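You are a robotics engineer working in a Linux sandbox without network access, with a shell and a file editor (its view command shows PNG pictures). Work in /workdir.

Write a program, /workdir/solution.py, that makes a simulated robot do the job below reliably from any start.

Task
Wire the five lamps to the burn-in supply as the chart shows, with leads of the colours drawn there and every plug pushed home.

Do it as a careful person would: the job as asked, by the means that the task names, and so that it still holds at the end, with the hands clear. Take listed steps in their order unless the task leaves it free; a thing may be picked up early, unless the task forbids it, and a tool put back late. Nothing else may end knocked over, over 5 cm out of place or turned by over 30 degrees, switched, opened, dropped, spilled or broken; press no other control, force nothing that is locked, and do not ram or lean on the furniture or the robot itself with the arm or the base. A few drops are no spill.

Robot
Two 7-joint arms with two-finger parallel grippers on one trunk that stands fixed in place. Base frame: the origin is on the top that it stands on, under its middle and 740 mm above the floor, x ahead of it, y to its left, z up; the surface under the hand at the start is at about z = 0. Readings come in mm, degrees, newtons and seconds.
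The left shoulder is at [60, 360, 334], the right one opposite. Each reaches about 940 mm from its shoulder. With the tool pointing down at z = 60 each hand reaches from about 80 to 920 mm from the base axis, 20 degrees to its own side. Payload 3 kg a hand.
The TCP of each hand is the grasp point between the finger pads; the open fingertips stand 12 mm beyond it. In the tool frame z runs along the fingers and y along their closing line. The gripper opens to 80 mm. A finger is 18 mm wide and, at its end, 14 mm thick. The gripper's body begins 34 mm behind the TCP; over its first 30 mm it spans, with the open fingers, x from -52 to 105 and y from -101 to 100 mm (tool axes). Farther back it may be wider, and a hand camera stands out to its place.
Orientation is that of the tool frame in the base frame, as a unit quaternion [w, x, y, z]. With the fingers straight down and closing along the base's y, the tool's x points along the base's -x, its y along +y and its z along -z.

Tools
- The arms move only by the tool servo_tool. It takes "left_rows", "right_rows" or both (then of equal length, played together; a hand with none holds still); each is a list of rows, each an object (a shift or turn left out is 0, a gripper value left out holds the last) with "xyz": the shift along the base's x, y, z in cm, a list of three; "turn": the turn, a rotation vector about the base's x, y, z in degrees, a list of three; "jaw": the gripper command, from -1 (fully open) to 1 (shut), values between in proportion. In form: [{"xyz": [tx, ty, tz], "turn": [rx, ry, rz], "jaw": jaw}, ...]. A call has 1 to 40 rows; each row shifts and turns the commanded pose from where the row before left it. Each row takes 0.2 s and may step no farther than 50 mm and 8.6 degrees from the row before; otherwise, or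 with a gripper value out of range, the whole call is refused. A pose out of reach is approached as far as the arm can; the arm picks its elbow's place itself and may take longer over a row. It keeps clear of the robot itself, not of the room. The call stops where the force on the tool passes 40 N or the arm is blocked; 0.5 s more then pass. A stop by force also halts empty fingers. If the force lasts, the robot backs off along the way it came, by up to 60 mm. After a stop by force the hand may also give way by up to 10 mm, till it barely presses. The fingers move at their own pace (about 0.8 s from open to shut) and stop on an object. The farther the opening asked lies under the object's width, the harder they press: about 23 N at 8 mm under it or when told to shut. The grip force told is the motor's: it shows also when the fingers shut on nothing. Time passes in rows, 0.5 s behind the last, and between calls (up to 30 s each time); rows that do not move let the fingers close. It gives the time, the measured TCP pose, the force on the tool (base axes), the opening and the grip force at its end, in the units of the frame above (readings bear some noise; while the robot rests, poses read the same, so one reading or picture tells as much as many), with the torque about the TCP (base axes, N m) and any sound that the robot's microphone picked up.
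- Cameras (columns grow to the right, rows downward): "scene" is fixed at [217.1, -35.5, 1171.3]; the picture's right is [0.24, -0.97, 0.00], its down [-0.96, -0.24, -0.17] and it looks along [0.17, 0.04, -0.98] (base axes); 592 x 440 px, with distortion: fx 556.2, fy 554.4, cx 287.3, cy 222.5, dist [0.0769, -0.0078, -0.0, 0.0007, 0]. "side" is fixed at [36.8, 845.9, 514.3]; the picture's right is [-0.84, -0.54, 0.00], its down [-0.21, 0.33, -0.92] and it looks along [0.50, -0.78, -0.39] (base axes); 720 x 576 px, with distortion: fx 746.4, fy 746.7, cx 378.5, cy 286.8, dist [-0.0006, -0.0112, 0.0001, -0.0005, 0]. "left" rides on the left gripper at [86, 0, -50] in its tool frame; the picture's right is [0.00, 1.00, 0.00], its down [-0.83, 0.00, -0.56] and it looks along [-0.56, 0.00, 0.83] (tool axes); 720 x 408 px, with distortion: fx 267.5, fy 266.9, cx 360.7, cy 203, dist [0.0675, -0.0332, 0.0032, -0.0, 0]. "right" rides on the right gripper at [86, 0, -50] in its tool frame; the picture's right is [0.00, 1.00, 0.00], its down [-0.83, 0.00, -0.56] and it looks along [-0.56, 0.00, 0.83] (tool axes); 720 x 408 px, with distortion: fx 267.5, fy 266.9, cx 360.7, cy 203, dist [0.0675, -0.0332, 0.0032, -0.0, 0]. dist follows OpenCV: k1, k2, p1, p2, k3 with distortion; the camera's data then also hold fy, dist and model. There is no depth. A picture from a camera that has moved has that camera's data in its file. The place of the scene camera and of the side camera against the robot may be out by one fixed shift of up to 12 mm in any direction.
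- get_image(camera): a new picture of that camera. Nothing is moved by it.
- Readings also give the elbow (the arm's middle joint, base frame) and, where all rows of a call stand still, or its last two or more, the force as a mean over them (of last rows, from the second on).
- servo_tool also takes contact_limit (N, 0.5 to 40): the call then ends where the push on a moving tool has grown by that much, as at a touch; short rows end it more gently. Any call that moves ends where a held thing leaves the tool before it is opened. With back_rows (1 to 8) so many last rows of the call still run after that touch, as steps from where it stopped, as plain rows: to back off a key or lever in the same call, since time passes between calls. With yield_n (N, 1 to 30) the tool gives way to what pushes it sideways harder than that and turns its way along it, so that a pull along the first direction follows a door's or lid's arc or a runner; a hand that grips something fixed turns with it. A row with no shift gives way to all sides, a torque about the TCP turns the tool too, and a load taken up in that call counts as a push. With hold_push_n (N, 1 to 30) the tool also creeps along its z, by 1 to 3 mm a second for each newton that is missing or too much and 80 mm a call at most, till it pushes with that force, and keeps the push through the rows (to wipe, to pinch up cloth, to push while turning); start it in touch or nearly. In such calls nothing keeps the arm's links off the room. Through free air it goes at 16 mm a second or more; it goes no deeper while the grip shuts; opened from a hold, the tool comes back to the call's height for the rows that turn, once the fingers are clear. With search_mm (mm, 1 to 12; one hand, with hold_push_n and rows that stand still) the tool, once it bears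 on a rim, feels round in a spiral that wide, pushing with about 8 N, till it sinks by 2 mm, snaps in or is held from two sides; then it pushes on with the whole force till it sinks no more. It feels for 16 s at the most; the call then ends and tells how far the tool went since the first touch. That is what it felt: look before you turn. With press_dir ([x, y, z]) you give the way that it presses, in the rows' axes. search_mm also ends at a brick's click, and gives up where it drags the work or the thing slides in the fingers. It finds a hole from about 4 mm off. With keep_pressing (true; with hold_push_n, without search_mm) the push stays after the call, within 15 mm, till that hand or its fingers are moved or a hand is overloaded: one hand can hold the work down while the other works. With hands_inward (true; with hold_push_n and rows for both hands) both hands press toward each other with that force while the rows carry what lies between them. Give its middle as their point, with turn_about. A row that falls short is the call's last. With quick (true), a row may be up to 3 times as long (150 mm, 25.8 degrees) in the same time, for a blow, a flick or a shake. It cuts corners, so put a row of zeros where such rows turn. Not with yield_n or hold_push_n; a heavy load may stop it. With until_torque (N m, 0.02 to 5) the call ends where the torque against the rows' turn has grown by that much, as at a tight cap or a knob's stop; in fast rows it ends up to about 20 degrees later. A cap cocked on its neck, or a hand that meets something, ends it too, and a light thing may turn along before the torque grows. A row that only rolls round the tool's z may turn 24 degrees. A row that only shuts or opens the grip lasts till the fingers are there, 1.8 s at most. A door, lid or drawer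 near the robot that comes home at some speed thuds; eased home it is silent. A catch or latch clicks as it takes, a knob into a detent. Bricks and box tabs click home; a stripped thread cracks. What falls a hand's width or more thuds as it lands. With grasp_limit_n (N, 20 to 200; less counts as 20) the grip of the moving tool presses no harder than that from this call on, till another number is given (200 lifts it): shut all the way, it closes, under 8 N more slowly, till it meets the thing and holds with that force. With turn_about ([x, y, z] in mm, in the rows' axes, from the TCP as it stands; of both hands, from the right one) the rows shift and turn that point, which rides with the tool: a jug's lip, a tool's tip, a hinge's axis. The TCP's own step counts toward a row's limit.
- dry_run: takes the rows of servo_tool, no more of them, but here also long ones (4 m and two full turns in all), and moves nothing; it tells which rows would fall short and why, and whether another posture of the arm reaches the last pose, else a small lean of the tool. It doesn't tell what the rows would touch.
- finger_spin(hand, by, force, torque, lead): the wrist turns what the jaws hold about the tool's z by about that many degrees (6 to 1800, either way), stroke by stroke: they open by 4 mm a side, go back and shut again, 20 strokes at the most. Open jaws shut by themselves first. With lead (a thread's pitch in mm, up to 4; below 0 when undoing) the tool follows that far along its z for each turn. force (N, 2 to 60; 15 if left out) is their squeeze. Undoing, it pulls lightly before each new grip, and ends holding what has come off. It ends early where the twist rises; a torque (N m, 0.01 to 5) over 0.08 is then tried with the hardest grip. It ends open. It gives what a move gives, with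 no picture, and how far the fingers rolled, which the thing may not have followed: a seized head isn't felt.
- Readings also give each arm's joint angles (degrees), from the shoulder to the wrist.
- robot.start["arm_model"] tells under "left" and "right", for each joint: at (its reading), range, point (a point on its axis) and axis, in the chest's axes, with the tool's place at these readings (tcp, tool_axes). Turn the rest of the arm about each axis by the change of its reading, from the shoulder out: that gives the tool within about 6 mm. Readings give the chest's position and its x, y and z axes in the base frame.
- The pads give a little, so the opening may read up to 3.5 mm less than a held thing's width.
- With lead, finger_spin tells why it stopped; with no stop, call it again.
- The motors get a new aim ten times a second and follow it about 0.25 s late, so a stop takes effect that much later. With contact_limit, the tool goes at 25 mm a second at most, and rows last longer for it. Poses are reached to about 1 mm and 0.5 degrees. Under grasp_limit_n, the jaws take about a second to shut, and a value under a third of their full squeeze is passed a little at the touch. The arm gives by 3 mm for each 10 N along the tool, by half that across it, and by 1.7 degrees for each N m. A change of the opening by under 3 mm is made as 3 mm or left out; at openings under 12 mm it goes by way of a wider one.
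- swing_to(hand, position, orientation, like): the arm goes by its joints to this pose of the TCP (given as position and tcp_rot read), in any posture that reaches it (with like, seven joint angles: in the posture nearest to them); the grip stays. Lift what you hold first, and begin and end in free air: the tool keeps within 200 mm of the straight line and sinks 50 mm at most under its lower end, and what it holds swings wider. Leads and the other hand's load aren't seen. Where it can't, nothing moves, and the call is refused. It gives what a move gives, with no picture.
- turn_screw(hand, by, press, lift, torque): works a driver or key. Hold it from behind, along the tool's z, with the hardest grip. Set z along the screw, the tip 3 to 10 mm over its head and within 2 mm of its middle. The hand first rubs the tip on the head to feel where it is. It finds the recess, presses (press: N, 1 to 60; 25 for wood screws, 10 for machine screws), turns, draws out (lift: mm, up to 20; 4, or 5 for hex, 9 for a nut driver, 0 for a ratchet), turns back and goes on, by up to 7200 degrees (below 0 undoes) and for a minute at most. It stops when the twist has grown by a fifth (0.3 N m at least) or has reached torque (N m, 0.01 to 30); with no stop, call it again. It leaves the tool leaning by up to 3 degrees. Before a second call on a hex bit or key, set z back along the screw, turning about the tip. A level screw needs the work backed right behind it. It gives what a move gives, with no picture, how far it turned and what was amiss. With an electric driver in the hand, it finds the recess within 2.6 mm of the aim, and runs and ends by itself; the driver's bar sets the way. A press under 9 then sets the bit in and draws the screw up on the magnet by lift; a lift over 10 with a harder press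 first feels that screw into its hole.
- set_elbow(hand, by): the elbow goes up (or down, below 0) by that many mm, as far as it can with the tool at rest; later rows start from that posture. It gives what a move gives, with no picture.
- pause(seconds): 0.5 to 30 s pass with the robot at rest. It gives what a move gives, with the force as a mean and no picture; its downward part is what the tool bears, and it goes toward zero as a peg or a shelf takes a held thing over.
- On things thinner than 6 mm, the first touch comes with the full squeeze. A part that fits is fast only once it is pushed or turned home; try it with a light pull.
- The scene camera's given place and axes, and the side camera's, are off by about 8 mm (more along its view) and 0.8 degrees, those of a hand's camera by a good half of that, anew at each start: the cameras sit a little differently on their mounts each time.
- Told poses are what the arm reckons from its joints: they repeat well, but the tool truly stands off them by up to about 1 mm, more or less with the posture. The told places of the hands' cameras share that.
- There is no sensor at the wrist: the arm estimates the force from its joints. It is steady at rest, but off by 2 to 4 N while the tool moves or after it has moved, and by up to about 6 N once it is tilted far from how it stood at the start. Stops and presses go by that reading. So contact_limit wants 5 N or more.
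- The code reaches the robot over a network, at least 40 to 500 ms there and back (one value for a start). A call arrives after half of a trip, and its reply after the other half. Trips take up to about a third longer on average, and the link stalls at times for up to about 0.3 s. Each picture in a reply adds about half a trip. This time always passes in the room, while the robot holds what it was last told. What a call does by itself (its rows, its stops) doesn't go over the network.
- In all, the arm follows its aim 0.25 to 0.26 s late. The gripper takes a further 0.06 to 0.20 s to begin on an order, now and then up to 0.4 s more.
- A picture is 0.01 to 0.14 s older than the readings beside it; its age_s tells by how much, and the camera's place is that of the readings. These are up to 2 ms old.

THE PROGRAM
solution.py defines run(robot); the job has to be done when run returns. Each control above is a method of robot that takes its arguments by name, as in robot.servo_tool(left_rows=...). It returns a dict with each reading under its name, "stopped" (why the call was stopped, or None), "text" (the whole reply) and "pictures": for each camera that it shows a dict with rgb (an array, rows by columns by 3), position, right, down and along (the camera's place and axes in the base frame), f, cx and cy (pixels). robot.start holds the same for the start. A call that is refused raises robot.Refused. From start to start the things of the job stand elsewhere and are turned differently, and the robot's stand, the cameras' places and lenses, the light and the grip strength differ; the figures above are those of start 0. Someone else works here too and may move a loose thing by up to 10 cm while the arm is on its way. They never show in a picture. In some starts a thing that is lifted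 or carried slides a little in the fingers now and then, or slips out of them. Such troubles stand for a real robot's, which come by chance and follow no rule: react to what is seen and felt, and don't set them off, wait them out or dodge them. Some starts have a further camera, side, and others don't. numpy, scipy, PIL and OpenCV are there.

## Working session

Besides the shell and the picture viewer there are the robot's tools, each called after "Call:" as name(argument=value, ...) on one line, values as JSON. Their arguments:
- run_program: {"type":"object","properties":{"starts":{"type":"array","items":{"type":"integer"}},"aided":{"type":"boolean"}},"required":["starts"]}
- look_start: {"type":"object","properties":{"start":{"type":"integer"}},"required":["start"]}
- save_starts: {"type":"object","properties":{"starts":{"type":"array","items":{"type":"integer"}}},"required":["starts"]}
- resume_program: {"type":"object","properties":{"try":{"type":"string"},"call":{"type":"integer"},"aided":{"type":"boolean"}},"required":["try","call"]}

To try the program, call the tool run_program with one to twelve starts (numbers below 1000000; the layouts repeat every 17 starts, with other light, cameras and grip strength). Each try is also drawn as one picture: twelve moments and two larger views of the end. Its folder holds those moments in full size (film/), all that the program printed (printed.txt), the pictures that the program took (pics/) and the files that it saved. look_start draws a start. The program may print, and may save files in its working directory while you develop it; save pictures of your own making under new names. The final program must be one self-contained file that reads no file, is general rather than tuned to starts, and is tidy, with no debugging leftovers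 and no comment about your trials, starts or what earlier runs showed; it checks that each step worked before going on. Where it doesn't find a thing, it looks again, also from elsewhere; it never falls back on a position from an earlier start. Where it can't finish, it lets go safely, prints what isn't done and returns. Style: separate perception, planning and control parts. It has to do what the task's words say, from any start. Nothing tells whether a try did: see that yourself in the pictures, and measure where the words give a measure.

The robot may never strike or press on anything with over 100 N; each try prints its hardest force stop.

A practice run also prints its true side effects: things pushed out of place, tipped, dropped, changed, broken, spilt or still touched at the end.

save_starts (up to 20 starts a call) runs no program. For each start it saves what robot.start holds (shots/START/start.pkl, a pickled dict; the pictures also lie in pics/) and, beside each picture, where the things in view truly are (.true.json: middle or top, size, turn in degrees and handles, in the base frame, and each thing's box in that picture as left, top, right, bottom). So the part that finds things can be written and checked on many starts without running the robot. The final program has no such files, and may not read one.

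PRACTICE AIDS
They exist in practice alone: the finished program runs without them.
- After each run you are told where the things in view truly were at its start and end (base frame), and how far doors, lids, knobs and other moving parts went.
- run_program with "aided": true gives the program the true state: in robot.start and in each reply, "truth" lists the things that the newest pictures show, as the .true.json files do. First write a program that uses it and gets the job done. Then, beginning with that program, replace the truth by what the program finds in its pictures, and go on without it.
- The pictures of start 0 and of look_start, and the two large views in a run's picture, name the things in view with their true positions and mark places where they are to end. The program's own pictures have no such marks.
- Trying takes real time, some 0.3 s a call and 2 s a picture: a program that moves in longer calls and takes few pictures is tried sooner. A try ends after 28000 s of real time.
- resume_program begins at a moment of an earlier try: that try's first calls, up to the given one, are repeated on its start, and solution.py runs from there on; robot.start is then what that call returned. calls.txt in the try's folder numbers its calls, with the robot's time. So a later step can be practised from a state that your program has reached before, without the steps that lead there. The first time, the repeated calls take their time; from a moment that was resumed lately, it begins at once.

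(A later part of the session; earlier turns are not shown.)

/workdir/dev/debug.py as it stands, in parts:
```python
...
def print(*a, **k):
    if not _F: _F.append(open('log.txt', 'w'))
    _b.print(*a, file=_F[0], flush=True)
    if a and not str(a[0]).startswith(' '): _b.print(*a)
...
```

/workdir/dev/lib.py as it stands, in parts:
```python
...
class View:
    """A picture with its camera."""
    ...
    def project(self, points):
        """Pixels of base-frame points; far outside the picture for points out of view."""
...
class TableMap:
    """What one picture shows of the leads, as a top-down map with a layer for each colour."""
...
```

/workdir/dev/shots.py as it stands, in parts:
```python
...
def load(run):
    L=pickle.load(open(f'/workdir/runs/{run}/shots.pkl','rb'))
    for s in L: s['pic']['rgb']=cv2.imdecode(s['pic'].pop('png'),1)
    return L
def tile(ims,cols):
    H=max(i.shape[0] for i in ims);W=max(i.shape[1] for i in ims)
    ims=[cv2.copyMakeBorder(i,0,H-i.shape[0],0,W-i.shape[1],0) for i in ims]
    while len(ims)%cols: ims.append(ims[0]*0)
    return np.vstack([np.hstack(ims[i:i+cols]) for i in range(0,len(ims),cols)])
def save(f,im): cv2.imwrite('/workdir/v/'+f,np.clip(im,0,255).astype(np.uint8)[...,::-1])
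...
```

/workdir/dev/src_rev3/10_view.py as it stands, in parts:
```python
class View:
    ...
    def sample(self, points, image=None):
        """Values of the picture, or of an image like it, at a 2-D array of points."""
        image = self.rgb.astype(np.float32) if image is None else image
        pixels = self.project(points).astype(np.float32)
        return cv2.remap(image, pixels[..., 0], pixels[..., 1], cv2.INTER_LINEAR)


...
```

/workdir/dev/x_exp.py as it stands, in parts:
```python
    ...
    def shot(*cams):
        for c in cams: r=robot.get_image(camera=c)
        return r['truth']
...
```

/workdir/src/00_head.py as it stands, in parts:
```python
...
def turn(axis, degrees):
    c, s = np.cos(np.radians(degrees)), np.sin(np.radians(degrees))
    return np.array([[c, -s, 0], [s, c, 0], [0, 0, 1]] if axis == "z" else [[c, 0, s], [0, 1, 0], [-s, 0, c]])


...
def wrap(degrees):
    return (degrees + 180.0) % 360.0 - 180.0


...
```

View /workdir/runs/014_start1/film.png

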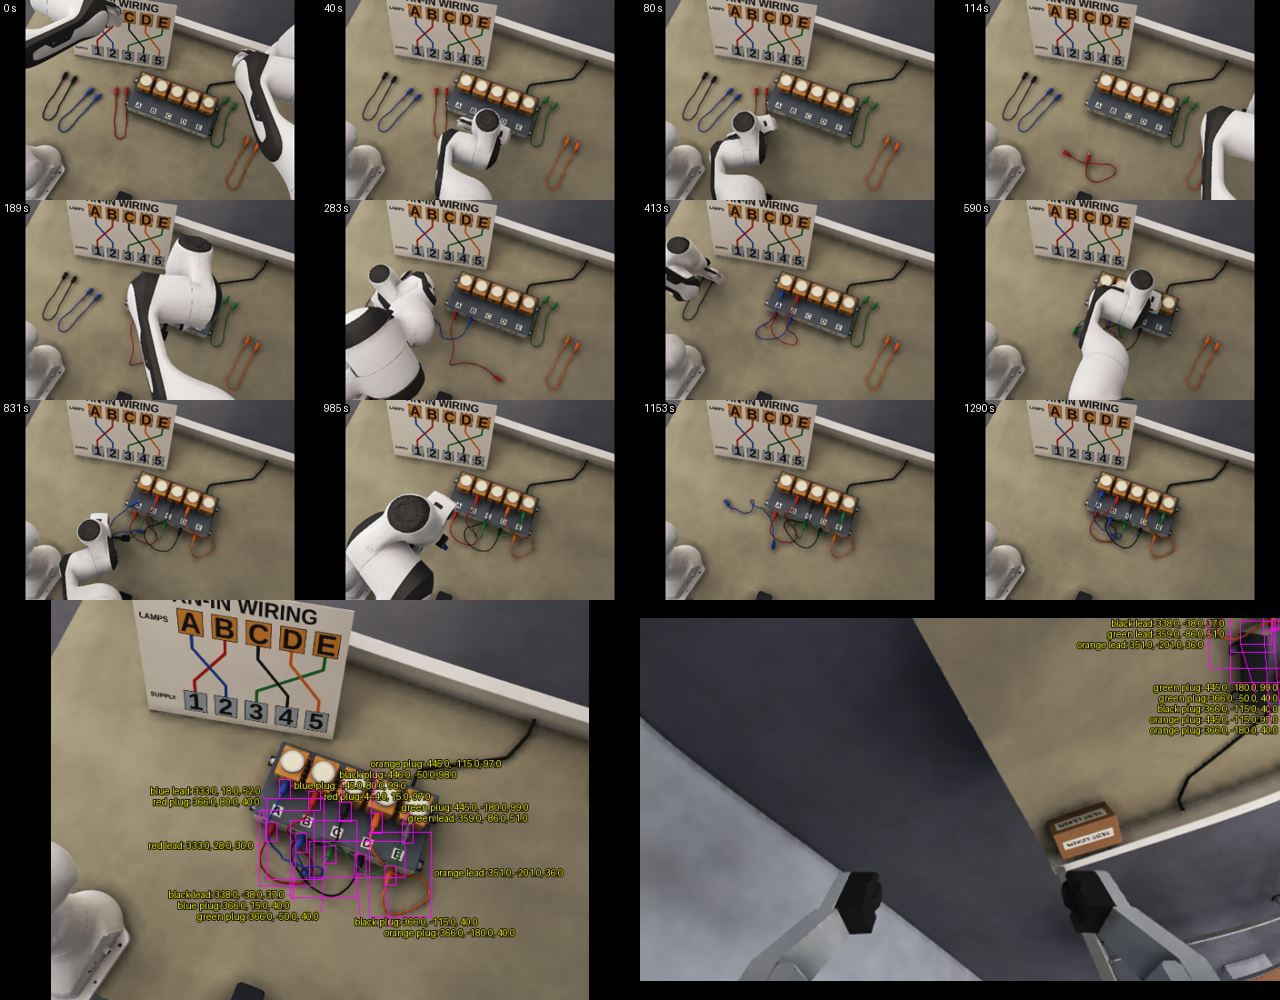

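```bash
cd /workdir; cat dev/t14.py dev/t16.py dev/maps.py; cat runs/014_start1/printed.txt | head -40; sed -n '/#29[0-9] /,/#340 /p' runs/014_start1/log.txt | cut -c1-330 | head -90
```

```text
from replay import *; import sys
L=load(sys.argv[1]); S=[s for s in L if 'push_home' in s['by']]
ims=[]
for s in S:
    a=s['pic']['rgb'][170:408,220:500][::-1,::-1].copy(); cv2.putText(a,str(s['n']),(2,14),0,.5,(0,255,255)); ims.append(a)
    h=s['cam']; p=np.array(s['state'][h+'_position']); t=min([t for t in s['truth'] if 'plug' in t['name']],key=lambda t:np.linalg.norm(t['centre']-p))
    print(s['n'],h,t['name'],np.array(t['centre'])-p,np.round(t['size'],1),round(t['yaw']))
save('a.png',tile(ims,6))
from replay import *; import sys
L=load(sys.argv[1]); name=sys.argv[2]; near=np.array(eval(sys.argv[3])); last=None
for s in L:
    for t in s['truth'] or []:
        if t['name']==name and np.linalg.norm(np.array(t['centre'])-near)<8:
            k=(tuple(np.round(t['centre'],1)),round(t['yaw']))
            if k!=last: print(s['n'],k, {a:b for a,b in t.items() if a not in('centre','yaw','name','size','box')} if last is None else '')
            last=k
# maps.py run [first last cols scale]: top-down photo mosaics of the surveys of a run
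from lib import *; from shots import *; import sys,re
run=sys.argv[1]; L=load(run); log=open(f'/workdir/runs/{run}/log.txt').read().split('\n')
sv=[];cur=[];notes=[]
for l in log:
    m=re.search(r'shot(\d+)',l)
    if m and 'survey' in L[int(m[1])]['by']: cur.append(L[int(m[1])])
    if l.startswith(' scene'): sv.append([cur,[]]); cur=[]
    if sv and l.startswith((' connect',' tow')): sv[-1][1].append(l)
a,b=(int(sys.argv[2]),int(sys.argv[3])) if len(sys.argv)>3 else (0,99)
cols=int(sys.argv[4]) if len(sys.argv)>4 else 3; st=float(sys.argv[5]) if len(sys.argv)>5 else 2.0
xs=np.arange(640,50,-st); ys=np.arange(600,-640,-st); G=grid([0,0,5],heading(0),heading(90),xs,ys); ims=[]
px=lambda p:(int((600-p[1])/st),int((640-p[0])/st))
for k,(shots,notes) in list(enumerate(sv))[a:b]:
    im=np.zeros(G.shape,np.float32); best=np.full(G.shape[:2],1e9)
    for s in shots:
        v=View(s['pic']); d=np.linalg.norm((G-v.position)[...,:2]*[.5,1],axis=-1); d[~(v.shows(G)&(v.project(G)[...,1]<v.finger_row))]=1e9
        c=v.sample(G); c*=np.array([170,160,135])/np.median(c[d<1e8],axis=0)
        im[d<best]=c[d<best]; best=np.minimum(best,d)
    im=np.clip(im,0,255).astype(np.uint8); t=str(k)
    for n in notes:
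        A=[np.array(x.replace(',',' ').split(),float) for x in re.findall(r'\[([-0-9., ]+)\]',n)]
        t+=' '+n.split()[0]+' '+' '.join(re.findall(r"'(\w+)'",n)[:2]); cv2.circle(im,px(A[0]),9,(255,255,0),1)
        if 'None' not in n[-6:]: cv2.drawMarker(im,px(A[-1]),(255,0,255),0,12,1)
    cv2.putText(im,t,(4,14),0,.5,(0,255,255),1); ims.append(im)
save('a.png',tile(ims,cols))
FAILED green lamp
inspect 2 [1.0, 0.0, 0.07, 1.0, 0.99, 1.0, 0.52, 1.0, 1.0]
FAILED blue supply
inspect 0 [1.0, 1.0, 0.84, 1.0, 0.58, 0.66, 1.0, 1.0, 1.0, 1.0]
done in 17
real time 738 cpu 40
  #290 servo r t=750 p=[276.3, 137.4, 31.1] F=[0.5, 0.3, 0.7] w=32.2 j=[30, 38, 33, 124, -42, 29, -73]
  #291 servo r t=751 p=[275.7, 137.6, 18.4] F=[1.5, 0.7, 0.3] w=32.2 j=[31, 39, 32, 124, -44, 28, -72]
  #292 servo r t=753 p=[276.3, 137.5, 14.0] F=[1.7, -0.3, 0.8] w=32.2 j=[31, 40, 31, 123, -44, 28, -72]
  #293 servo r t=755 p=[276.2, 137.5, 14.2] F=[1.0, 0.3, 1.3] w=13.9 j=[31, 40, 31, 123, -44, 28, -72]
   shut again 13.9
  #294 servo r t=756 p=[276.2, 137.5, 14.1] F=[1.5, 0.3, 0.6] w=27.8 j=[31, 40, 31, 123, -44, 28, -72]
  #295 servo r t=758 p=[276.1, 137.5, 14.2] F=[1.5, 0.5, 1.0] w=13.9 j=[31, 40, 31, 123, -44, 28, -72]
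   shut again 13.9
  #296 servo r t=760 p=[276.1, 137.5, 14.1] F=[2.1, 0.1, 0.7] w=27.8 j=[31, 40, 31, 123, -44, 28, -72]
  #297 servo r t=762 p=[276.1, 137.6, 14.1] F=[1.7, 0.6, 0.9] w=13.9 j=[31, 40, 31, 123, -44, 28, -72]
  #298 image right shot72
  #299 servo r t=779 p=[411.6, -120.6, 155.9] F=[0.1, 5.7, -2.9] w=13.9 j=[6, -2, 28, 151, 2, 31, 3] stopped in row 24 (right hand): the force on the tool changed by as much as was asked; the commanded pose now lies on the row's line, as far along as the tool got
FAILED green lamp
  #300 dry every row is in reach
  #301 servo r t=782 p=[411.5, -120.5, 111.6] F=[-1.1, 3.3, 2.6] w=13.6 j=[7, 6, 26, 152, -7, 23, 9]
  #302 servo r t=787 p=[222.3, 155.1, 34.0] F=[1.4, 0.2, 1.0] w=13.6 j=[39, 36, 30, 125, -38, 28, -2] heard: pop, pop
  #303 servo r t=788 p=[222.7, 155.5, 21.4] F=[0.1, 0.9, 2.9] w=13.6 j=[40, 37, 28, 124, -39, 27, -1]
  #304 servo r t=790 p=[222.1, 155.7, 17.9] F=[-0.1, -1.6, 6.2] w=13.6 j=[41, 38, 28, 124, -40, 27, -1]
  #305 servo r t=793 p=[221.8, 155.6, 19.0] F=[0.4, 0.8, 0.8] w=27.5 j=[41, 38, 28, 124, -39, 27, -1]
  #306 servo r t=794 p=[222.5, 155.6, 76.3] F=[1.3, 1.5, -0.6] w=27.8 j=[35, 30, 35, 127, -33, 32, -5]
  #307 servo r t=800 p=[445.3, -51.9, 326.7] F=[2.5, 1.5, 0.0] w=79.5 j=[0, 4, 35, 113, 12, 84, 31]
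  #308 image right shot73
inspect 2 [1.0, 0.0, 0.07, 1.0, 0.99, 1.0, 0.52, 1.0, 1.0]
  #309 servo r t=803 p=[320.0, -51.4, 379.8] F=[3.1, 1.0, 0.8] w=79.5 j=[1, -20, 36, 126, 25, 92, 29]
  #310 image right shot74
  #311 servo r t=807 p=[429.7, -401.4, 379.7] F=[1.4, 0.8, -0.4] w=79.5 j=[-2, -33, 4, 145, -19, 70, -81]
  #312 image right shot75
  #313 swing r t=810 p=[169.3, -769.9, 559.9] F=[1.6, 0.1, 0.6] w=79.5 j=[-72, -22, -2, 108, -1, 94, -44]
  #314 servo l t=815 p=[430.7, 296.8, 379.6] F=[0.7, 0.5, 0.3] w=80.0 j=[-23, -37, 35, 142, 0, 72, -84]
  #315 image left shot76
  #316 swing l t=818 p=[171.2, 769.8, 560.2] F=[-0.5, -0.3, -0.2] w=80.0 j=[-72, -22, -2, 108, -1, 94, -44]
 scene [('green', 226.0, 159.0, 115, 0.84, 32), ('blue', 314.0, 34.0, -78, 0.8, 27)]
  #317 dry every row is in reach
 connect Hold(colour='green', hand='right', pose=Pose(xyz=array([227. , 157. ,  14.5]), yaw=114.59041738184465, pitch=0.0), opening=28.0, cost=3.638728661126404, place=array([226.2, 158.8,   7. ]), yaw=114.59041738184465, plug=Plug(colour='green', xyz=array([226.2, 158.8,   7. ]), yaw=114.59041738184465, score=0.840317834718399)
  #318 servo r t=827 p=[255.8, 122.1, 218.5] F=[1.4, 0.0, 1.0] w=79.5 j=[-41, -14, 108, 131, 18, 46, -60]
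  #319 servo r t=829 p=[227.8, 157.2, 108.7] F=[1.1, 0.3, -0.4] w=79.5 j=[-57, -32, 130, 126, 40, 39, -70]
  #320 image right shot77
  close Hold(colour='green', hand='right', pose=Pose(xyz=array([223. , 162.2,  14.5]), yaw=110.47177526613768, pitch=0.0), opening=28.0, cost=3.452954341504067, place=array([222.3, 164.1,   7. ]), yaw=110.47177526613768, plug=Plug(colour='green', xyz=array([222.3, 164.1,   7. ]), yaw=110.47177526613768, score=0.8957040358329674)
  #321 servo r t=831 p=[223.3, 162.4, 31.1] F=[2.0, 0.1, 1.0] w=27.8 j=[-64, -42, 139, 122, 51, 34, -72]
  #322 servo r t=832 p=[222.6, 163.2, 20.3] F=[-0.2, 0.9, 5.0] w=28.4 j=[-64, -44, 141, 121, 52, 34, -73]
  #323 servo r t=834 p=[222.8, 163.7, 19.5] F=[2.0, 0.9, 3.0] w=28.1 j=[-64, -44, 141, 121, 52, 34, -73] stopped in row 7 (right hand): the force on the tool changed by as much as was asked; the commanded pose now lies on the row's line, as far along as the tool got
  #324 servo r t=835 p=[223.0, 163.2, 19.9] F=[2.0, 2.2, 1.6] w=28.1 j=[-64, -44, 141, 121, 52, 34, -73]
  #325 servo r t=837 p=[224.5, 162.0, 20.1] F=[3.8, 1.7, 2.4] w=13.3 j=[-64, -44, 141, 122, 52, 33, -73]
  #326 image right shot78
  #327 servo r t=858 p=[416.9, -181.8, 163.4] F=[2.1, 1.1, 0.1] w=13.3 j=[-49, -35, 83, 152, 52, 46, -10]
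  #328 servo r t=859 p=[416.9, -181.7, 163.5] F=[1.9, 1.1, -0.2] w=13.3 j=[-49, -35, 83, 152, 52, 46, -10]
  #329 servo r t=861 p=[417.6, -180.9, 103.8] F=[2.6, 0.7, 0.4] w=13.3 j=[-66, -31, 103, 152, 58, 36, -14]
  #330 image right shot79
  #331 servo r t=862 p=[429.0, -181.4, 103.4] F=[0.4, 1.4, 0.1] w=13.3 j=[-69, -32, 104, 150, 58, 37, -14]
  #332 servo r t=875 p=[443.8, -179.3, 110.2] F=[-2.2, 0.4, 0.3] w=13.3 j=[-73, -32, 105, 146, 54, 42, -13] the right tool went since the first touch: [2.6, 2.1, 7.4] stopped in row 3 (right hand): it sank and bears again, or is held from two sides; the commanded pose is now the measured one
  #333 servo r t=877 p=[443.9, -179.3, 109.1] F=[-21.5, -0.7, 6.2] w=13.3 j=[-72, -32, 105, 147, 56, 39, -14]
   pushed again 0
  #334 servo r t=879 p=[443.4, -179.0, 107.0] F=[-22.6, -0.9, 6.2] w=13.3 j=[-70, -32, 107, 150, 62, 29, -16]
   pushed again -7
  #335 servo r t=882 p=[447.9, -179.0, 104.3] F=[-23.6, -0.9, 2.4] w=13.3 j=[-72, -30, 113, 151, 73, 18, -24] heard: snap
   pushed again -14
   pushed green right [ 5.3  1.2 -1.2] 1
  #336 servo r t=884 p=[447.9, -179.0, 104.3] F=[-0.3, 0.6, -0.5] w=28.4 j=[-72, -30, 113, 151, 73, 18, -24]
  #337 servo r t=886 p=[438.4, -179.5, 165.1] F=[0.7, 1.3, -1.3] w=28.4 j=[-47, -32, 86, 156, 60, 26, -12]
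  #338 servo r t=889 p=[320.8, -51.5, 380.4] F=[2.9, -0.5, 0.9] w=80.0 j=[-32, -37, 60, 124, 38, 102, 15]
  #339 image right shot80
  #340 servo r t=892 p=[430.5, -401.4, 379.3] F=[0.7, 1.6, 0.3] w=80.0 j=[-26, -37, 25, 146, -6, 67, -94]
```

```bash
cd /workdir/dev; cat > t17.py <<'E'
from lib import *; from shots import *; import sys
L=load(sys.argv[1]); ims=[]
for k in map(int,sys.argv[2].split(',')):
    a=L[k]['pic']['rgb'][::-1,::-1].copy(); cv2.putText(a,f"{k} #{L[k]['n']}",(2,14),0,.5,(0,255,255)); ims.append(a)
save('a.png',tile(ims,2))
E
grep -n "shot7[0-2]" ../runs/014_start1/log.txt; python3 t17.py 014_start1 68,71,72,73
```

```text
327:  #284 image left shot70
334:  #289 image right shot71
346:  #298 image right shot72
```

View /workdir/v/a.png

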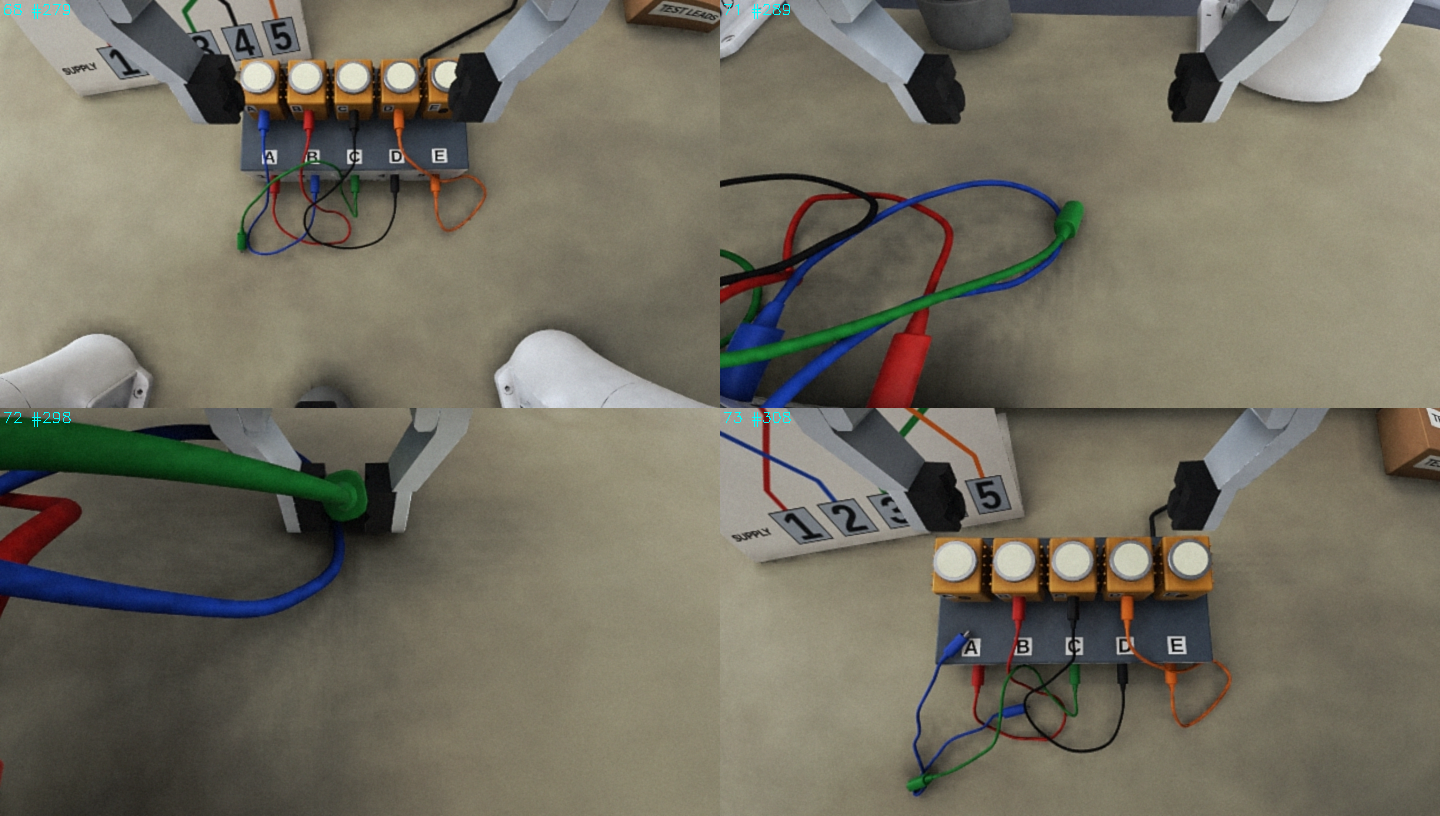

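```bash
cd /workdir/dev; python3 t16.py 014_start1 'red plug' '(445,15,98)'; python3 t16.py 014_start1 'orange plug' '(445,-115,98)'; python3 t16.py 014_start1 'black plug' '(445,-50,98)'; python3 t14.py 014_start1; grep -n -A3 "pushed red left" ../runs/014_start1/log.txt | cut -c1-200;  grep -B6 "pushed red left" ../runs/014_start1/log.txt | cut -c1-260
```

```text
156 ((446.0, 15.0, 98.0), -94) {'tilt': 89, 'foot_top_z': [90.0, 107.0]}
200 ((446.0, 15.0, 98.0), -93) 
206 ((446.0, 15.0, 98.0), -92) 
357 ((446.0, 15.0, 98.0), -91) 
423 ((444.0, 15.0, 97.0), -70) 
443 ((444.0, 15.0, 97.0), -71) 
449 ((444.0, 15.0, 97.0), -68) 
279 ((446.0, -115.0, 98.0), 90) {'tilt': 89, 'foot_top_z': [91.0, 105.0]}
308 ((445.0, -115.0, 97.0), 89) 
443 ((445.0, -115.0, 97.0), 90) 
231 ((446.0, -50.0, 99.0), -90) {'tilt': 88, 'foot_top_z': [89.0, 108.0]}
308 ((446.0, -50.0, 98.0), -91) 
423 ((446.0, -50.0, 98.0), -90) 
443 ((446.0, -50.0, 98.0), -89) 
73 right red plug [ 1.3 -0.4 -6.8] [14. 14. 48.] 90
97 left blue plug [ 0.1  0.6 -7.4] [14. 14. 48.] -90
125 left blue plug [ 1.6  1.2 -7.6] [14. 14. 48.] 90
150 left red plug [-0.1  1.4 -6.1] [14. 14. 48.] -90
175 left black plug [ 0.4  1.  -8.7] [14. 14. 48.] -90
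200 right green plug [ 1.9 -0.3 -7. ] [14. 14. 48.] -90
225 right black plug [-0.1 -1.  -6.4] [14. 14. 48.] -90
249 right orange plug [ 0.2 -1.1 -9.5] [14. 14. 48.] -90
273 right orange plug [ 1.  -1.1 -9. ] [14. 14. 48.] 89
330 right green plug [-3.6 -1.1 -4.8] [14. 14. 48.] -152
404 right blue plug [-3.4 -0.7 -6.9] [14. 14. 48.] 96
443 right blue plug [ 0.9  0.4 -6.4] [14. 14. 48.] 83
468 left blue plug [-1.   0.3 -7.2] [14. 14. 48.] -90
175:   pushed red left [ 2.   0.8 -1.2] 1
176-  #153 servo l t=382 p=[446.1, 14.0, 104.3] F=[1.7, 0.5, 0.4] w=28.4 j=[-71, -43, 114, 129, 58, 48, 3]
177-  #154 servo l t=383 p=[430.6, 14.5, 164.0] F=[0.3, -0.6, 0.1] w=28.4 j=[-60, -38, 103, 132, 50, 52, 8]
178-  #155 servo l t=386 p=[319.7, -51.2, 380.0] F=[1.7, 1.0, -0.1] w=79.5 j=[-41, -28, 79, 112, 40, 98, 28]
  #147 servo l t=372 p=[417.1, 14.2, 164.0] F=[0.4, 0.8, 0.0] w=13.3 j=[-57, -38, 101, 134, 51, 50, 8]
  #148 servo l t=372 p=[417.1, 14.1, 163.9] F=[0.6, 0.5, -0.3] w=13.3 j=[-57, -38, 101, 134, 51, 50, 9]
  #149 servo l t=374 p=[417.1, 14.6, 104.1] F=[1.0, 0.5, 0.3] w=13.3 j=[-66, -41, 113, 134, 59, 45, 4]
  #150 image left shot37
  #151 servo l t=376 p=[428.3, 14.3, 103.8] F=[-0.8, 0.6, 0.7] w=13.3 j=[-68, -42, 114, 132, 59, 46, 4]
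  #152 servo l t=380 p=[446.1, 14.0, 104.3] F=[0.9, 1.0, 0.6] w=13.3 j=[-71, -43, 114, 129, 58, 48, 3] the left tool went since the first touch: [7.0, 0.0, 0.3] heard: snap stopped in row 3 (left hand): it sank and bears again, or is held from two sides; the c
   pushed red left [ 2.   0.8 -1.2] 1
```

View /workdir/v/a.png

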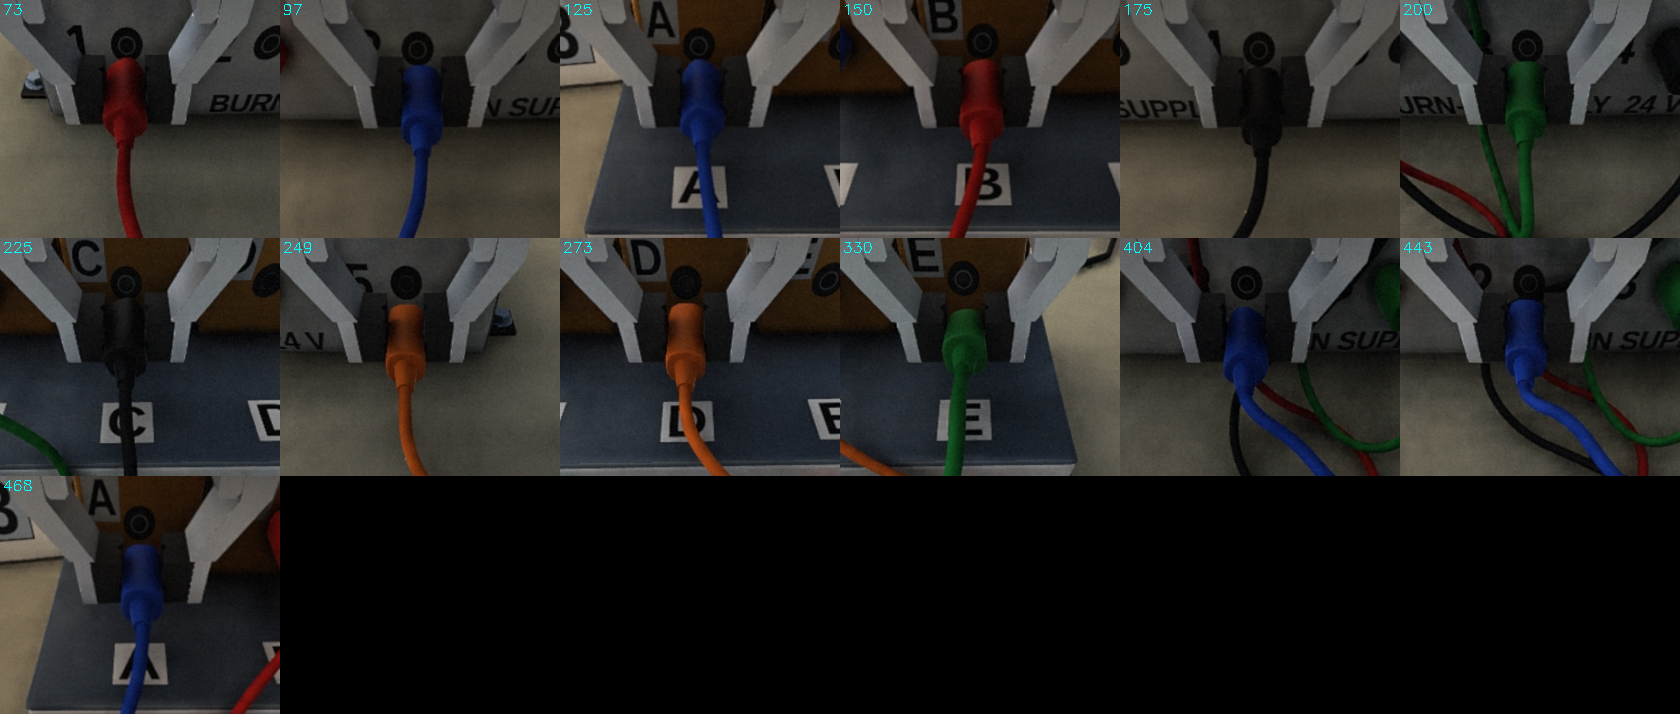

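```bash
cd /workdir/dev; cat > t18.py <<'E'
# pictures before failed/odd pushes
from replay import *; import sys,re
ims=[]
for run in sys.argv[1:]:
    L=load(run); log=open(f'/workdir/runs/{run}/log.txt').read().split('\n'); last=None; shown=set()
    for l in log:
        m=re.search(r'shot(\d+)',l)
        if m and 'push_home' in L[int(m[1])]['by']: last=int(m[1])
        if ('pushed again' in l or (l.startswith('   pushed') and l.endswith(' 0'))) and last not in shown:
            shown.add(last); s=L[last]
            a=s['pic']['rgb'][130:408,200:520][::-1,::-1].copy(); cv2.putText(a,run[-7:]+' '+str(s['n']),(2,14),0,.5,(0,255,255)); ims.append(a)
            if s['truth']:
                h=s['cam']; p=np.array(s['state'][h+'_position']); t=min([t for t in s['truth'] if 'plug' in t['name']],key=lambda t:np.linalg.norm(t['centre']-p))
                print(run,s['n'],h,t['name'],np.array(t['centre'])-p,round(t['yaw']),t.get('tilt'),t.get('foot_top_z'))
save('a.png',tile(ims,5))
E
python3 t18.py 014_start{1,3,5,9,10}; grep -B16 "FAILED orange supply" ../runs/014_start9/log.txt | cut -c1-250;  grep -B16 "FAILED blue supply" ../runs/014_start3/log.txt | cut -c1-250; grep -B12 "FAILED black" ../runs/014_start10/log.txt | cut -c1-300
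```

```text
014_start1 330 right green plug [-3.6 -1.1 -4.8] -152 73 [85.0, 114.0]
014_start1 404 right blue plug [-3.4 -0.7 -6.9] 96 87 [30.0, 51.0]
014_start3 147 right black plug [10.6  1.  -9.9] 91 90 [88.0, 103.0]
014_start3 275 right blue plug [-0.2  0.3 -7.4] -90 89 [33.0, 49.0]
014_start5 362 right orange plug [-0.7  0.8 -2.3] 88 67 [87.0, 119.0]
014_start9 264 left orange plug [-0.8 -0.1 -6.3] 85 97 [31.0, 56.0]
014_start10 214 right black plug [ 8.1 -0.2 -7.3] 90 95 [88.0, 106.0]
  #266 servo l t=739 p=[312.3, -280.0, 43.7] F=[-1.8, 1.3, 0.6] w=14.1 j=[50, 50, 21, 91, -22, 44, 80] the left tool went since the first touch: [5.1, -0.6, -5.1] stopped in row 3 (left hand): it sank and bears again, or is held from two sides; the c
  #267 servo l t=740 p=[312.3, -280.0, 43.5] F=[-21.9, 6.8, 3.7] w=14.1 j=[51, 50, 21, 91, -23, 44, 80]
   pushed again 0
  #268 servo l t=743 p=[311.9, -279.9, 41.4] F=[-22.3, 7.0, 3.8] w=14.1 j=[55, 48, 16, 94, -29, 40, 87]
   pushed again -7
  #269 servo l t=745 p=[311.6, -280.0, 38.8] F=[-21.3, 6.0, 0.1] w=14.1 j=[61, 47, 10, 95, -34, 38, 94]
   pushed again -14
  #270 servo l t=748 p=[311.7, -279.9, 36.5] F=[-22.3, 8.4, 1.2] w=14.1 j=[67, 47, 5, 96, -41, 37, 102]
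   pushed again -21
  #271 servo l t=752 p=[311.6, -280.1, 41.6] F=[-22.3, 4.3, 0.4] w=14.1 j=[52, 50, 20, 92, -23, 43, 81]
   pushed again 0
  #272 servo l t=754 p=[316.0, -280.1, 44.2] F=[-21.8, 6.4, 0.3] w=14.1 j=[47, 52, 24, 89, -18, 46, 75]
   pushed again 7
   pushed orange left [ 3.9 -1.4 -3.3] 0
  #273 servo l t=756 p=[308.4, -279.3, 45.6] F=[0.4, -0.8, 0.3] w=14.1 j=[48, 51, 24, 90, -17, 46, 75]
  #274 servo l t=757 p=[286.2, -279.1, 47.5] F=[0.6, 0.7, -0.2] w=14.1 j=[52, 47, 20, 95, -22, 41, 83]
FAILED orange supply
  #277 servo r t=850 p=[363.7, 14.5, 49.1] F=[-2.8, -0.2, -1.3] w=13.2 j=[16, 27, 30, 137, -29, 25, 71] the right tool went since the first touch: [5.1, 0.2, 0.9] stopped in row 3 (right hand): it sank and bears again, or is held from two sides; the 
  #278 servo r t=852 p=[364.3, 14.2, 48.6] F=[-23.7, -1.8, 4.5] w=13.2 j=[18, 26, 28, 138, -32, 23, 73]
   pushed again 0
  #279 servo r t=855 p=[364.3, 14.2, 46.2] F=[-23.0, -3.5, 3.6] w=13.2 j=[29, 24, 18, 139, -44, 17, 86]
   pushed again -7
  #280 servo r t=858 p=[364.7, 14.4, 44.6] F=[-22.4, -4.6, 6.1] w=13.2 j=[39, 24, 7, 139, -60, 15, 103]
   pushed again -14
  #281 servo r t=860 p=[364.6, 14.4, 43.6] F=[-20.8, -5.4, 7.7] w=13.2 j=[52, 24, -5, 138, -73, 14, 119]
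   pushed again -21
  #282 servo r t=865 p=[367.6, 14.1, 48.2] F=[-23.5, -1.8, 6.5] w=13.2 j=[25, 25, 22, 138, -28, 21, 70]
   pushed again 0
  #283 servo r t=868 p=[367.8, 14.4, 49.2] F=[-22.6, -0.5, 3.1] w=13.2 j=[18, 27, 28, 136, -20, 26, 62]
   pushed again 7
   pushed blue right [3.8 0.4 1.7] 0
  #284 servo r t=869 p=[355.8, 14.3, 49.0] F=[-0.5, 0.0, 0.0] w=13.2 j=[17, 26, 30, 138, -18, 25, 61]
  #285 servo r t=871 p=[337.9, 13.6, 47.6] F=[-0.8, 0.0, -0.4] w=13.2 j=[26, 23, 22, 141, -27, 19, 72]
FAILED blue supply
  #216 servo r t=651 p=[434.1, -49.2, 103.6] F=[-0.2, -1.1, 1.2] w=13.1 j=[-70, -40, 112, 135, 59, 46, 0] the right tool went since the first touch: [3.7, 0.4, -0.1] stopped in row 3 (right hand): it sank and bears again, or is held from two sides; the commanded pose is now the measured one
   pushed black right [-9.7 -0.3 -1.9] 0
  #217 servo r t=652 p=[427.7, -49.3, 103.5] F=[-0.2, -0.9, 0.4] w=13.1 j=[-68, -40, 112, 136, 58, 46, 1]
  #218 servo r t=654 p=[429.1, -49.4, 110.2] F=[-3.0, 0.7, -0.7] w=13.1 j=[-66, -39, 110, 136, 58, 45, 1]
  #219 servo r t=671 p=[429.7, -51.8, 114.9] F=[-6.4, 2.1, 0.3] w=13.1 j=[-66, -39, 110, 137, 57, 45, 1] the right tool went since the first touch: [0.7, -2.7, 4.8]
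   pushed black right [-14.1  -2.9   9.4] 0
  #220 servo r t=672 p=[429.7, -52.6, 115.5] F=[-3.6, 0.6, -0.8] w=13.1 j=[-66, -38, 109, 137, 57, 45, 1]
  #221 servo r t=674 p=[430.2, -49.9, 102.5] F=[-9.2, -1.7, 2.4] w=13.1 j=[-68, -40, 112, 136, 59, 44, 0]
  #222 servo r t=685 p=[433.1, -50.7, 99.2] F=[-2.2, 0.7, -0.6] w=13.1 j=[-70, -40, 113, 134, 58, 46, -1] the right tool went since the first touch: [3.0, -0.7, -3.5] stopped in row 3 (right hand): it sank and bears again, or is held from two sides; the commanded pose is now the measured one
   pushed black right [-10.7  -1.8  -6.3] 0
  #223 servo r t=686 p=[428.8, -50.9, 99.2] F=[0.7, -1.4, -0.6] w=13.1 j=[-70, -40, 113, 135, 58, 46, -1]
  #224 servo r t=688 p=[418.1, -49.1, 105.6] F=[0.6, -0.5, 0.9] w=13.1 j=[-65, -39, 111, 138, 59, 43, 1]
FAILED black lamp
```

View /workdir/v/a.png

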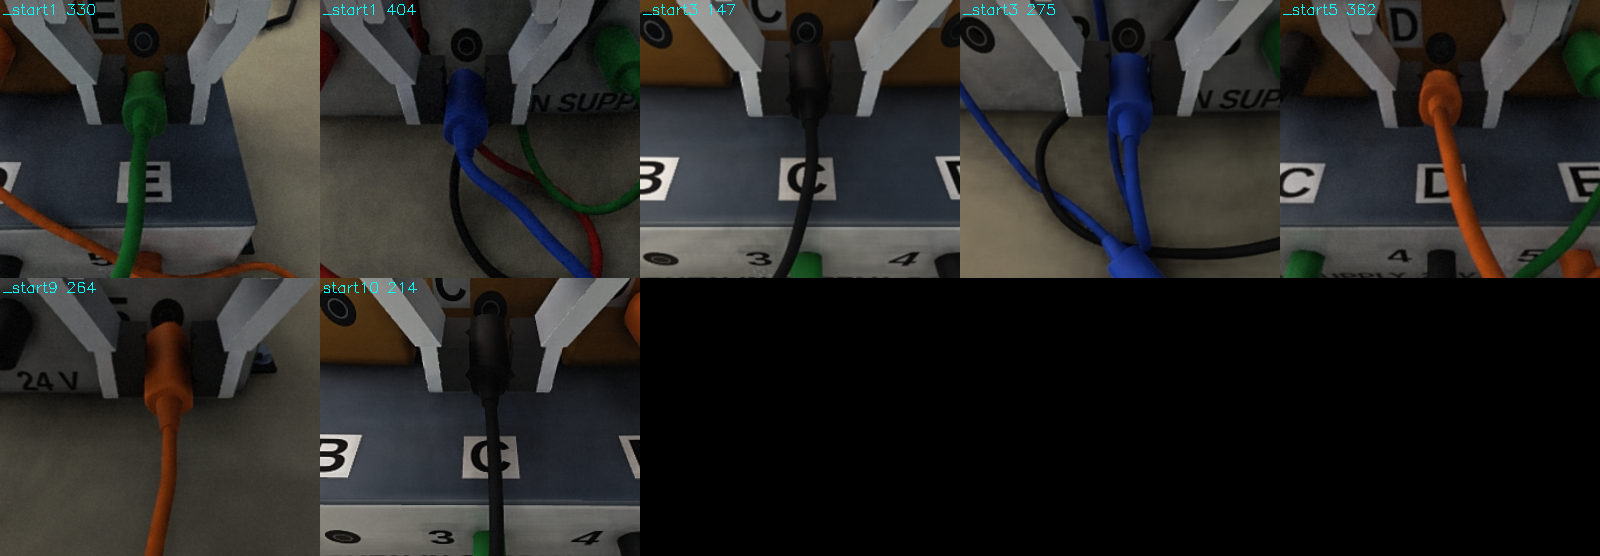

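```bash
cd /workdir/dev; cat > t19.py <<'E'
# close-look errors against the truth
from replay import *; import sys,re
ims=[]
for run in sys.argv[1:]:
    L=load(run); log=open(f'/workdir/runs/{run}/log.txt').read().split('\n'); last=None
    for l in log:
        m=re.search(r'shot(\d+)',l)
        if m: last=int(m[1])
        m=re.search(r"^  close.*plug=Plug\(colour='(\w+)', xyz=array\(\[([^]]*)\]\), yaw=([-0-9.e]+), score=([0-9.]+)",l)
        if m and L[last]['truth']:
            xyz=np.array(eval('['+m[2]+']')); yaw=float(m[3]); s=L[last]
            t=min([t for t in s['truth'] if t['name']==m[1]+' plug'],key=lambda t:np.linalg.norm(t['centre']-xyz))
            e=(np.array(t['centre'])-xyz)@turn('z',yaw); dy=wrap(2*(t['yaw']+90-yaw))/2
            if np.linalg.norm(e[:2])>3 or abs(dy)>8:
                print(run,last,s['n'],m[1],e,round(dy),t.get('tilt'),m[4][:4])
                v=View(s['pic']); u=v.project(xyz).astype(int); a=s['pic']['rgb'].copy(); cv2.circle(a,tuple(map(int,u)),2,(255,255,0))
                a=cv2.copyMakeBorder(a,100,100,100,100,0)[u[1]:u[1]+200,u[0]:u[0]+200][::-1,::-1].copy(); cv2.putText(a,run[-7:]+' '+str(s['n']),(2,14),0,.5,(0,255,255)); ims.append(a)
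save('a.png',tile(ims,7))
E
python3 t19.py 014_start{1,3,5,8,9,10} 013_start{1,4,9,15}
```

```text
014_start1 23 88 blue [-3.   0.9  0. ] 0 90 0.94
014_start1 35 141 red [-3.5 -0.3  1. ] 1 90 0.91
014_start1 71 289 green [-2.8 -2.6  6. ] 19 60 0.78
014_start1 77 320 green [-7.  -1.3  8. ] -59 72 0.89
014_start1 92 390 blue [-4.  -0.8  5. ] 11 69 0.82
014_start3 33 137 black [ 8.9 -0.   0. ] 1 90 0.67
014_start10 51 205 black [ 5.3 -2.   0. ] 1 90 0.74
014_start10 85 374 blue [-2.7 -1.3  0. ] 0 90 0.95
013_start4 39 151 black [ 5.5 -0.8  0. ] 1 90 0.68
```

View /workdir/v/a.png

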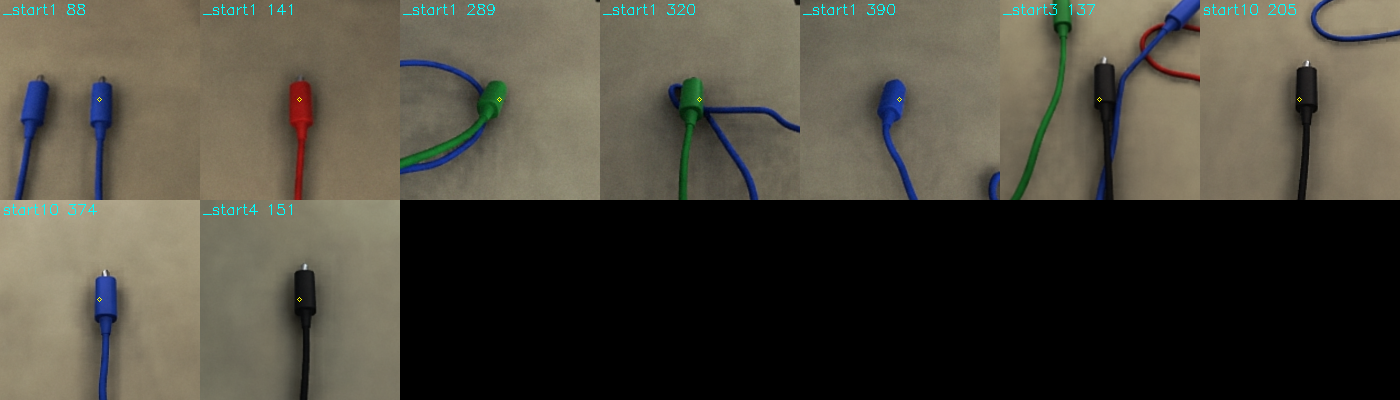

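```bash
cd /workdir/dev; cat replay.py; cat ../src/10_view.py; cat > t20.py <<'E'
from replay import *; import sys
ims=[]
for run,k,xy in (('014_start3',33,(230,185)),('014_start10',51,(204,182)),('013_start4',39,None)):
    L=load(run); s=L[k]; h=s['cam']; place=np.array(s['state'][h+'_position'])
    T=TableMap(View(s['pic']),place-50,place+50,0.4,[],7.0)
    rgb=View(s['pic']).sample(T.points); l=rgb.max(-1)/np.median(rgb.max(-1))
    ims+=[np.clip(rgb,0,255).astype(np.uint8),np.repeat((T.layers['black']*255).astype(np.uint8)[...,None],3,-1)]
    print(np.round(l[125,95:160:2],2)); print(np.round(l[95:160:2,125],2))
save('a.png',tile(ims,6))
E
python3 t20.py
```

```text
from lib import *; from shots import *; import re
np.set_printoptions(precision=1, suppress=True, legacy="1.25")
def replay(run):
    """-> plan, mounts, L, scenes: list of (shots, plugged)"""
    L=load(run); log=open(f'/workdir/runs/{run}/log.txt').read().split('\n')
    v=View([s for s in L if 'study_chart' in s['by']][-1]['pic']); chart=find_chart(v); wiring=read_chart(v,chart)
    sup=find_supply(View([s for s in L if 'find_supply' in s['by']][-1]['pic'])); mounts={};sups={}
    for h in HANDS: mounts[h],sups[h]=calibrate([s['pic'] for s in L if 'calibrate' in s['by'] and s['cam']==h],sup)
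    plan=Planner(sups,chart,wiring); sv=[];cur=[];pl=[]
    for l in log:
        m=re.search(r'shot(\d+)',l)
        if m and 'survey' in L[int(m[1])]['by']: cur.append(L[int(m[1])])
        if l.startswith(' scene'): sv.append((cur,list(pl))); cur=[]
        if l.startswith('   pushed ') and l.endswith(('snap',' 1')):
            c=l.split()[1]; pl.append((c,'lamp' if (c,'supply') in pl else 'supply'))
    def scene(k):
        shots,plan.plugged=sv[k][0],list(sv[k][1]); maps=[]
        for s in shots:
            h=s['cam']; p=np.array(s['state'][h+'_position'])
            _,lo,hi=min(plan.lookouts(h,True,True),key=lambda t:np.linalg.norm(t[0].xyz-p))
            maps.append(TableMap(View(s['pic'],mounts[h]),lo,hi,1.5,plan.solids()))
        return Scene(maps,plan.supply)
    return plan,mounts,L,scene,len(sv)
def fmt(h): return f"{h.colour} {h.hand} {h.pose.xyz} yaw {h.pose.yaw:.0f} p {h.pose.pitch} op {h.opening} cost {h.cost:.1f} ahead {h.ahead:.0f}"
class View:
    """A picture with its camera."""

    def __init__(self, picture, mount=np.zeros(6)):
        self.picture = picture
        self.rgb = picture["rgb"]
        told = np.array([picture["right"], picture["down"], picture["along"]], float).T
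        self.position = np.asarray(picture["position"], float) + told @ mount[:3]
        self.axes = told @ Rotation.from_rotvec(mount[3:], degrees=True).as_matrix()
        self.focal = np.array([picture["f"], picture.get("fy", picture["f"])], float)
        self.centre = np.array([picture["cx"], picture["cy"]], float)
        self.dist = np.asarray(picture.get("dist", np.zeros(5)), float)
        self.finger_row = self.project(picture["position"] + told @ FINGERTIP_FROM_CAMERA)[1] - 4

    def project(self, points):
        """Pixels of base-frame points; far outside the picture for points out of view."""
        seen = (np.asarray(points, float) - self.position) @ self.axes
        depth = np.maximum(seen[..., 2], 1e-3)
        x, y = seen[..., 0] / depth, seen[..., 1] / depth
        k1, k2, p1, p2, k3 = self.dist
        r2 = np.minimum(x * x + y * y, 3.0)
        gain = 1 + r2 * (k1 + r2 * (k2 + r2 * k3))
        bent = np.stack([x * gain + 2 * p1 * x * y + p2 * (r2 + 2 * x * x),
                         y * gain + p1 * (r2 + 2 * y * y) + 2 * p2 * x * y], -1)
        bent = np.where((r2 < 3.0)[..., None], bent, 10.0)
        return bent * self.focal + self.centre

    def rays(self, pixels):
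        matrix = np.array([[self.focal[0], 0, self.centre[0]], [0, self.focal[1], self.centre[1]], [0, 0, 1]])
        flat = cv2.undistortPointsIter(np.asarray(pixels, float).reshape(-1, 1, 2), matrix, self.dist,
                                       None, None, (3, 40, 1e-8)).reshape(-1, 2)
        rays = np.c_[flat, np.ones(len(flat))] @ self.axes.T
        return rays / np.linalg.norm(rays, axis=1, keepdims=True)

    def shows(self, points, border=3):
        pixels = self.project(points)
        size = np.array(self.rgb.shape[1::-1])
        return np.all((pixels > border) & (pixels < size - 1 - border), axis=-1)

    def sample(self, points, image=None):
        """Values of the picture, or of an image like it, at a 2-D array of points."""
        image = self.rgb.astype(np.float32) if image is None else image
        pixels = self.project(points).astype(np.float32)
        return cv2.remap(image, pixels[..., 0], pixels[..., 1], cv2.INTER_LINEAR)


def grid(origin, u_axis, v_axis, u_values, v_values):
    """Points of a plane; rows run along u, columns along v."""
    return (np.asarray(origin, float) + np.asarray(u_values)[:, None, None] * u_axis
            + np.asarray(v_values)[None, :, None] * v_axis)


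def ring_match(image, step, radius, band):
    """Correlation at each pixel with a disc's rim, bright inside."""
    half = int(np.ceil((radius + band) / step))
    r = np.hypot(*np.mgrid[-half:half + 1, -half:half + 1]) * step
    ring = (np.abs(r - radius) <= band).astype(np.float32)
    ring /= ring.sum()
    shape = np.clip((radius - r) / (0.5 * band) + 0.5, 0, 1)
    shape = (shape - (shape * ring).sum())
    kernel = (shape * ring / np.sqrt((shape ** 2 * ring).sum())).astype(np.float32)
    mean = cv2.filter2D(image, -1, ring)
    spread = np.sqrt(np.maximum(cv2.filter2D(image * image, -1, ring) - mean * mean, 0) + 9.0)
    return cv2.filter2D(image, -1, kernel) / spread


[0.1 0.1 0.1 0.1 0.1 0.1 0.1 0.1 0.1 0.1 0.1 0.2 0.2 0.2 0.2 0.2 0.2 0.2
 0.2 0.2 0.2 0.2 0.2 0.2 0.2 0.2 0.2 0.2 0.2 0.3 0.3 0.3 0.3]
[0.8 0.7 0.7 0.7 0.7 0.7 0.6 0.6 0.6 0.6 0.5 0.5 0.3 0.2 0.1 0.2 0.2 0.2
 0.2 0.3 0.3 0.3 0.3 0.3 0.3 0.3 0.3 0.2 0.2 0.2 0.3 0.3 0.5]
[0.1 0.1 0.1 0.1 0.1 0.1 0.1 0.2 0.2 0.2 0.2 0.2 0.2 0.2 0.2 0.2 0.2 0.2
 0.2 0.2 0.2 0.2 0.2 0.3 0.2 0.3 0.3 0.3 0.3 0.3 0.3 0.3 0.3]
[0.7 0.7 0.6 0.6 0.6 0.6 0.6 0.6 0.5 0.2 0.1 0.1 0.1 0.2 0.2 0.2 0.2 0.2
 0.2 0.3 0.3 0.3 0.3 0.2 0.2 0.2 0.3 0.6 0.7 0.7 0.7 0.8 0.8]
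[0.4 0.4 0.3 0.3 0.3 0.2 0.2 0.2 0.1 0.1 0.1 0.1 0.1 0.1 0.1 0.1 0.1 0.1
 0.1 0.1 0.1 0.2 0.2 0.2 0.2 0.2 0.2 0.2 0.2 0.2 0.2 0.2 0.2]
[0.8 0.8 0.7 0.7 0.6 0.6 0.6 0.5 0.5 0.5 0.5 0.4 0.3 0.2 0.1 0.1 0.1 0.2
 0.2 0.2 0.2 0.2 0.2 0.2 0.2 0.3 0.2 0.2 0.2 0.2 0.4 0.6 0.7]
```

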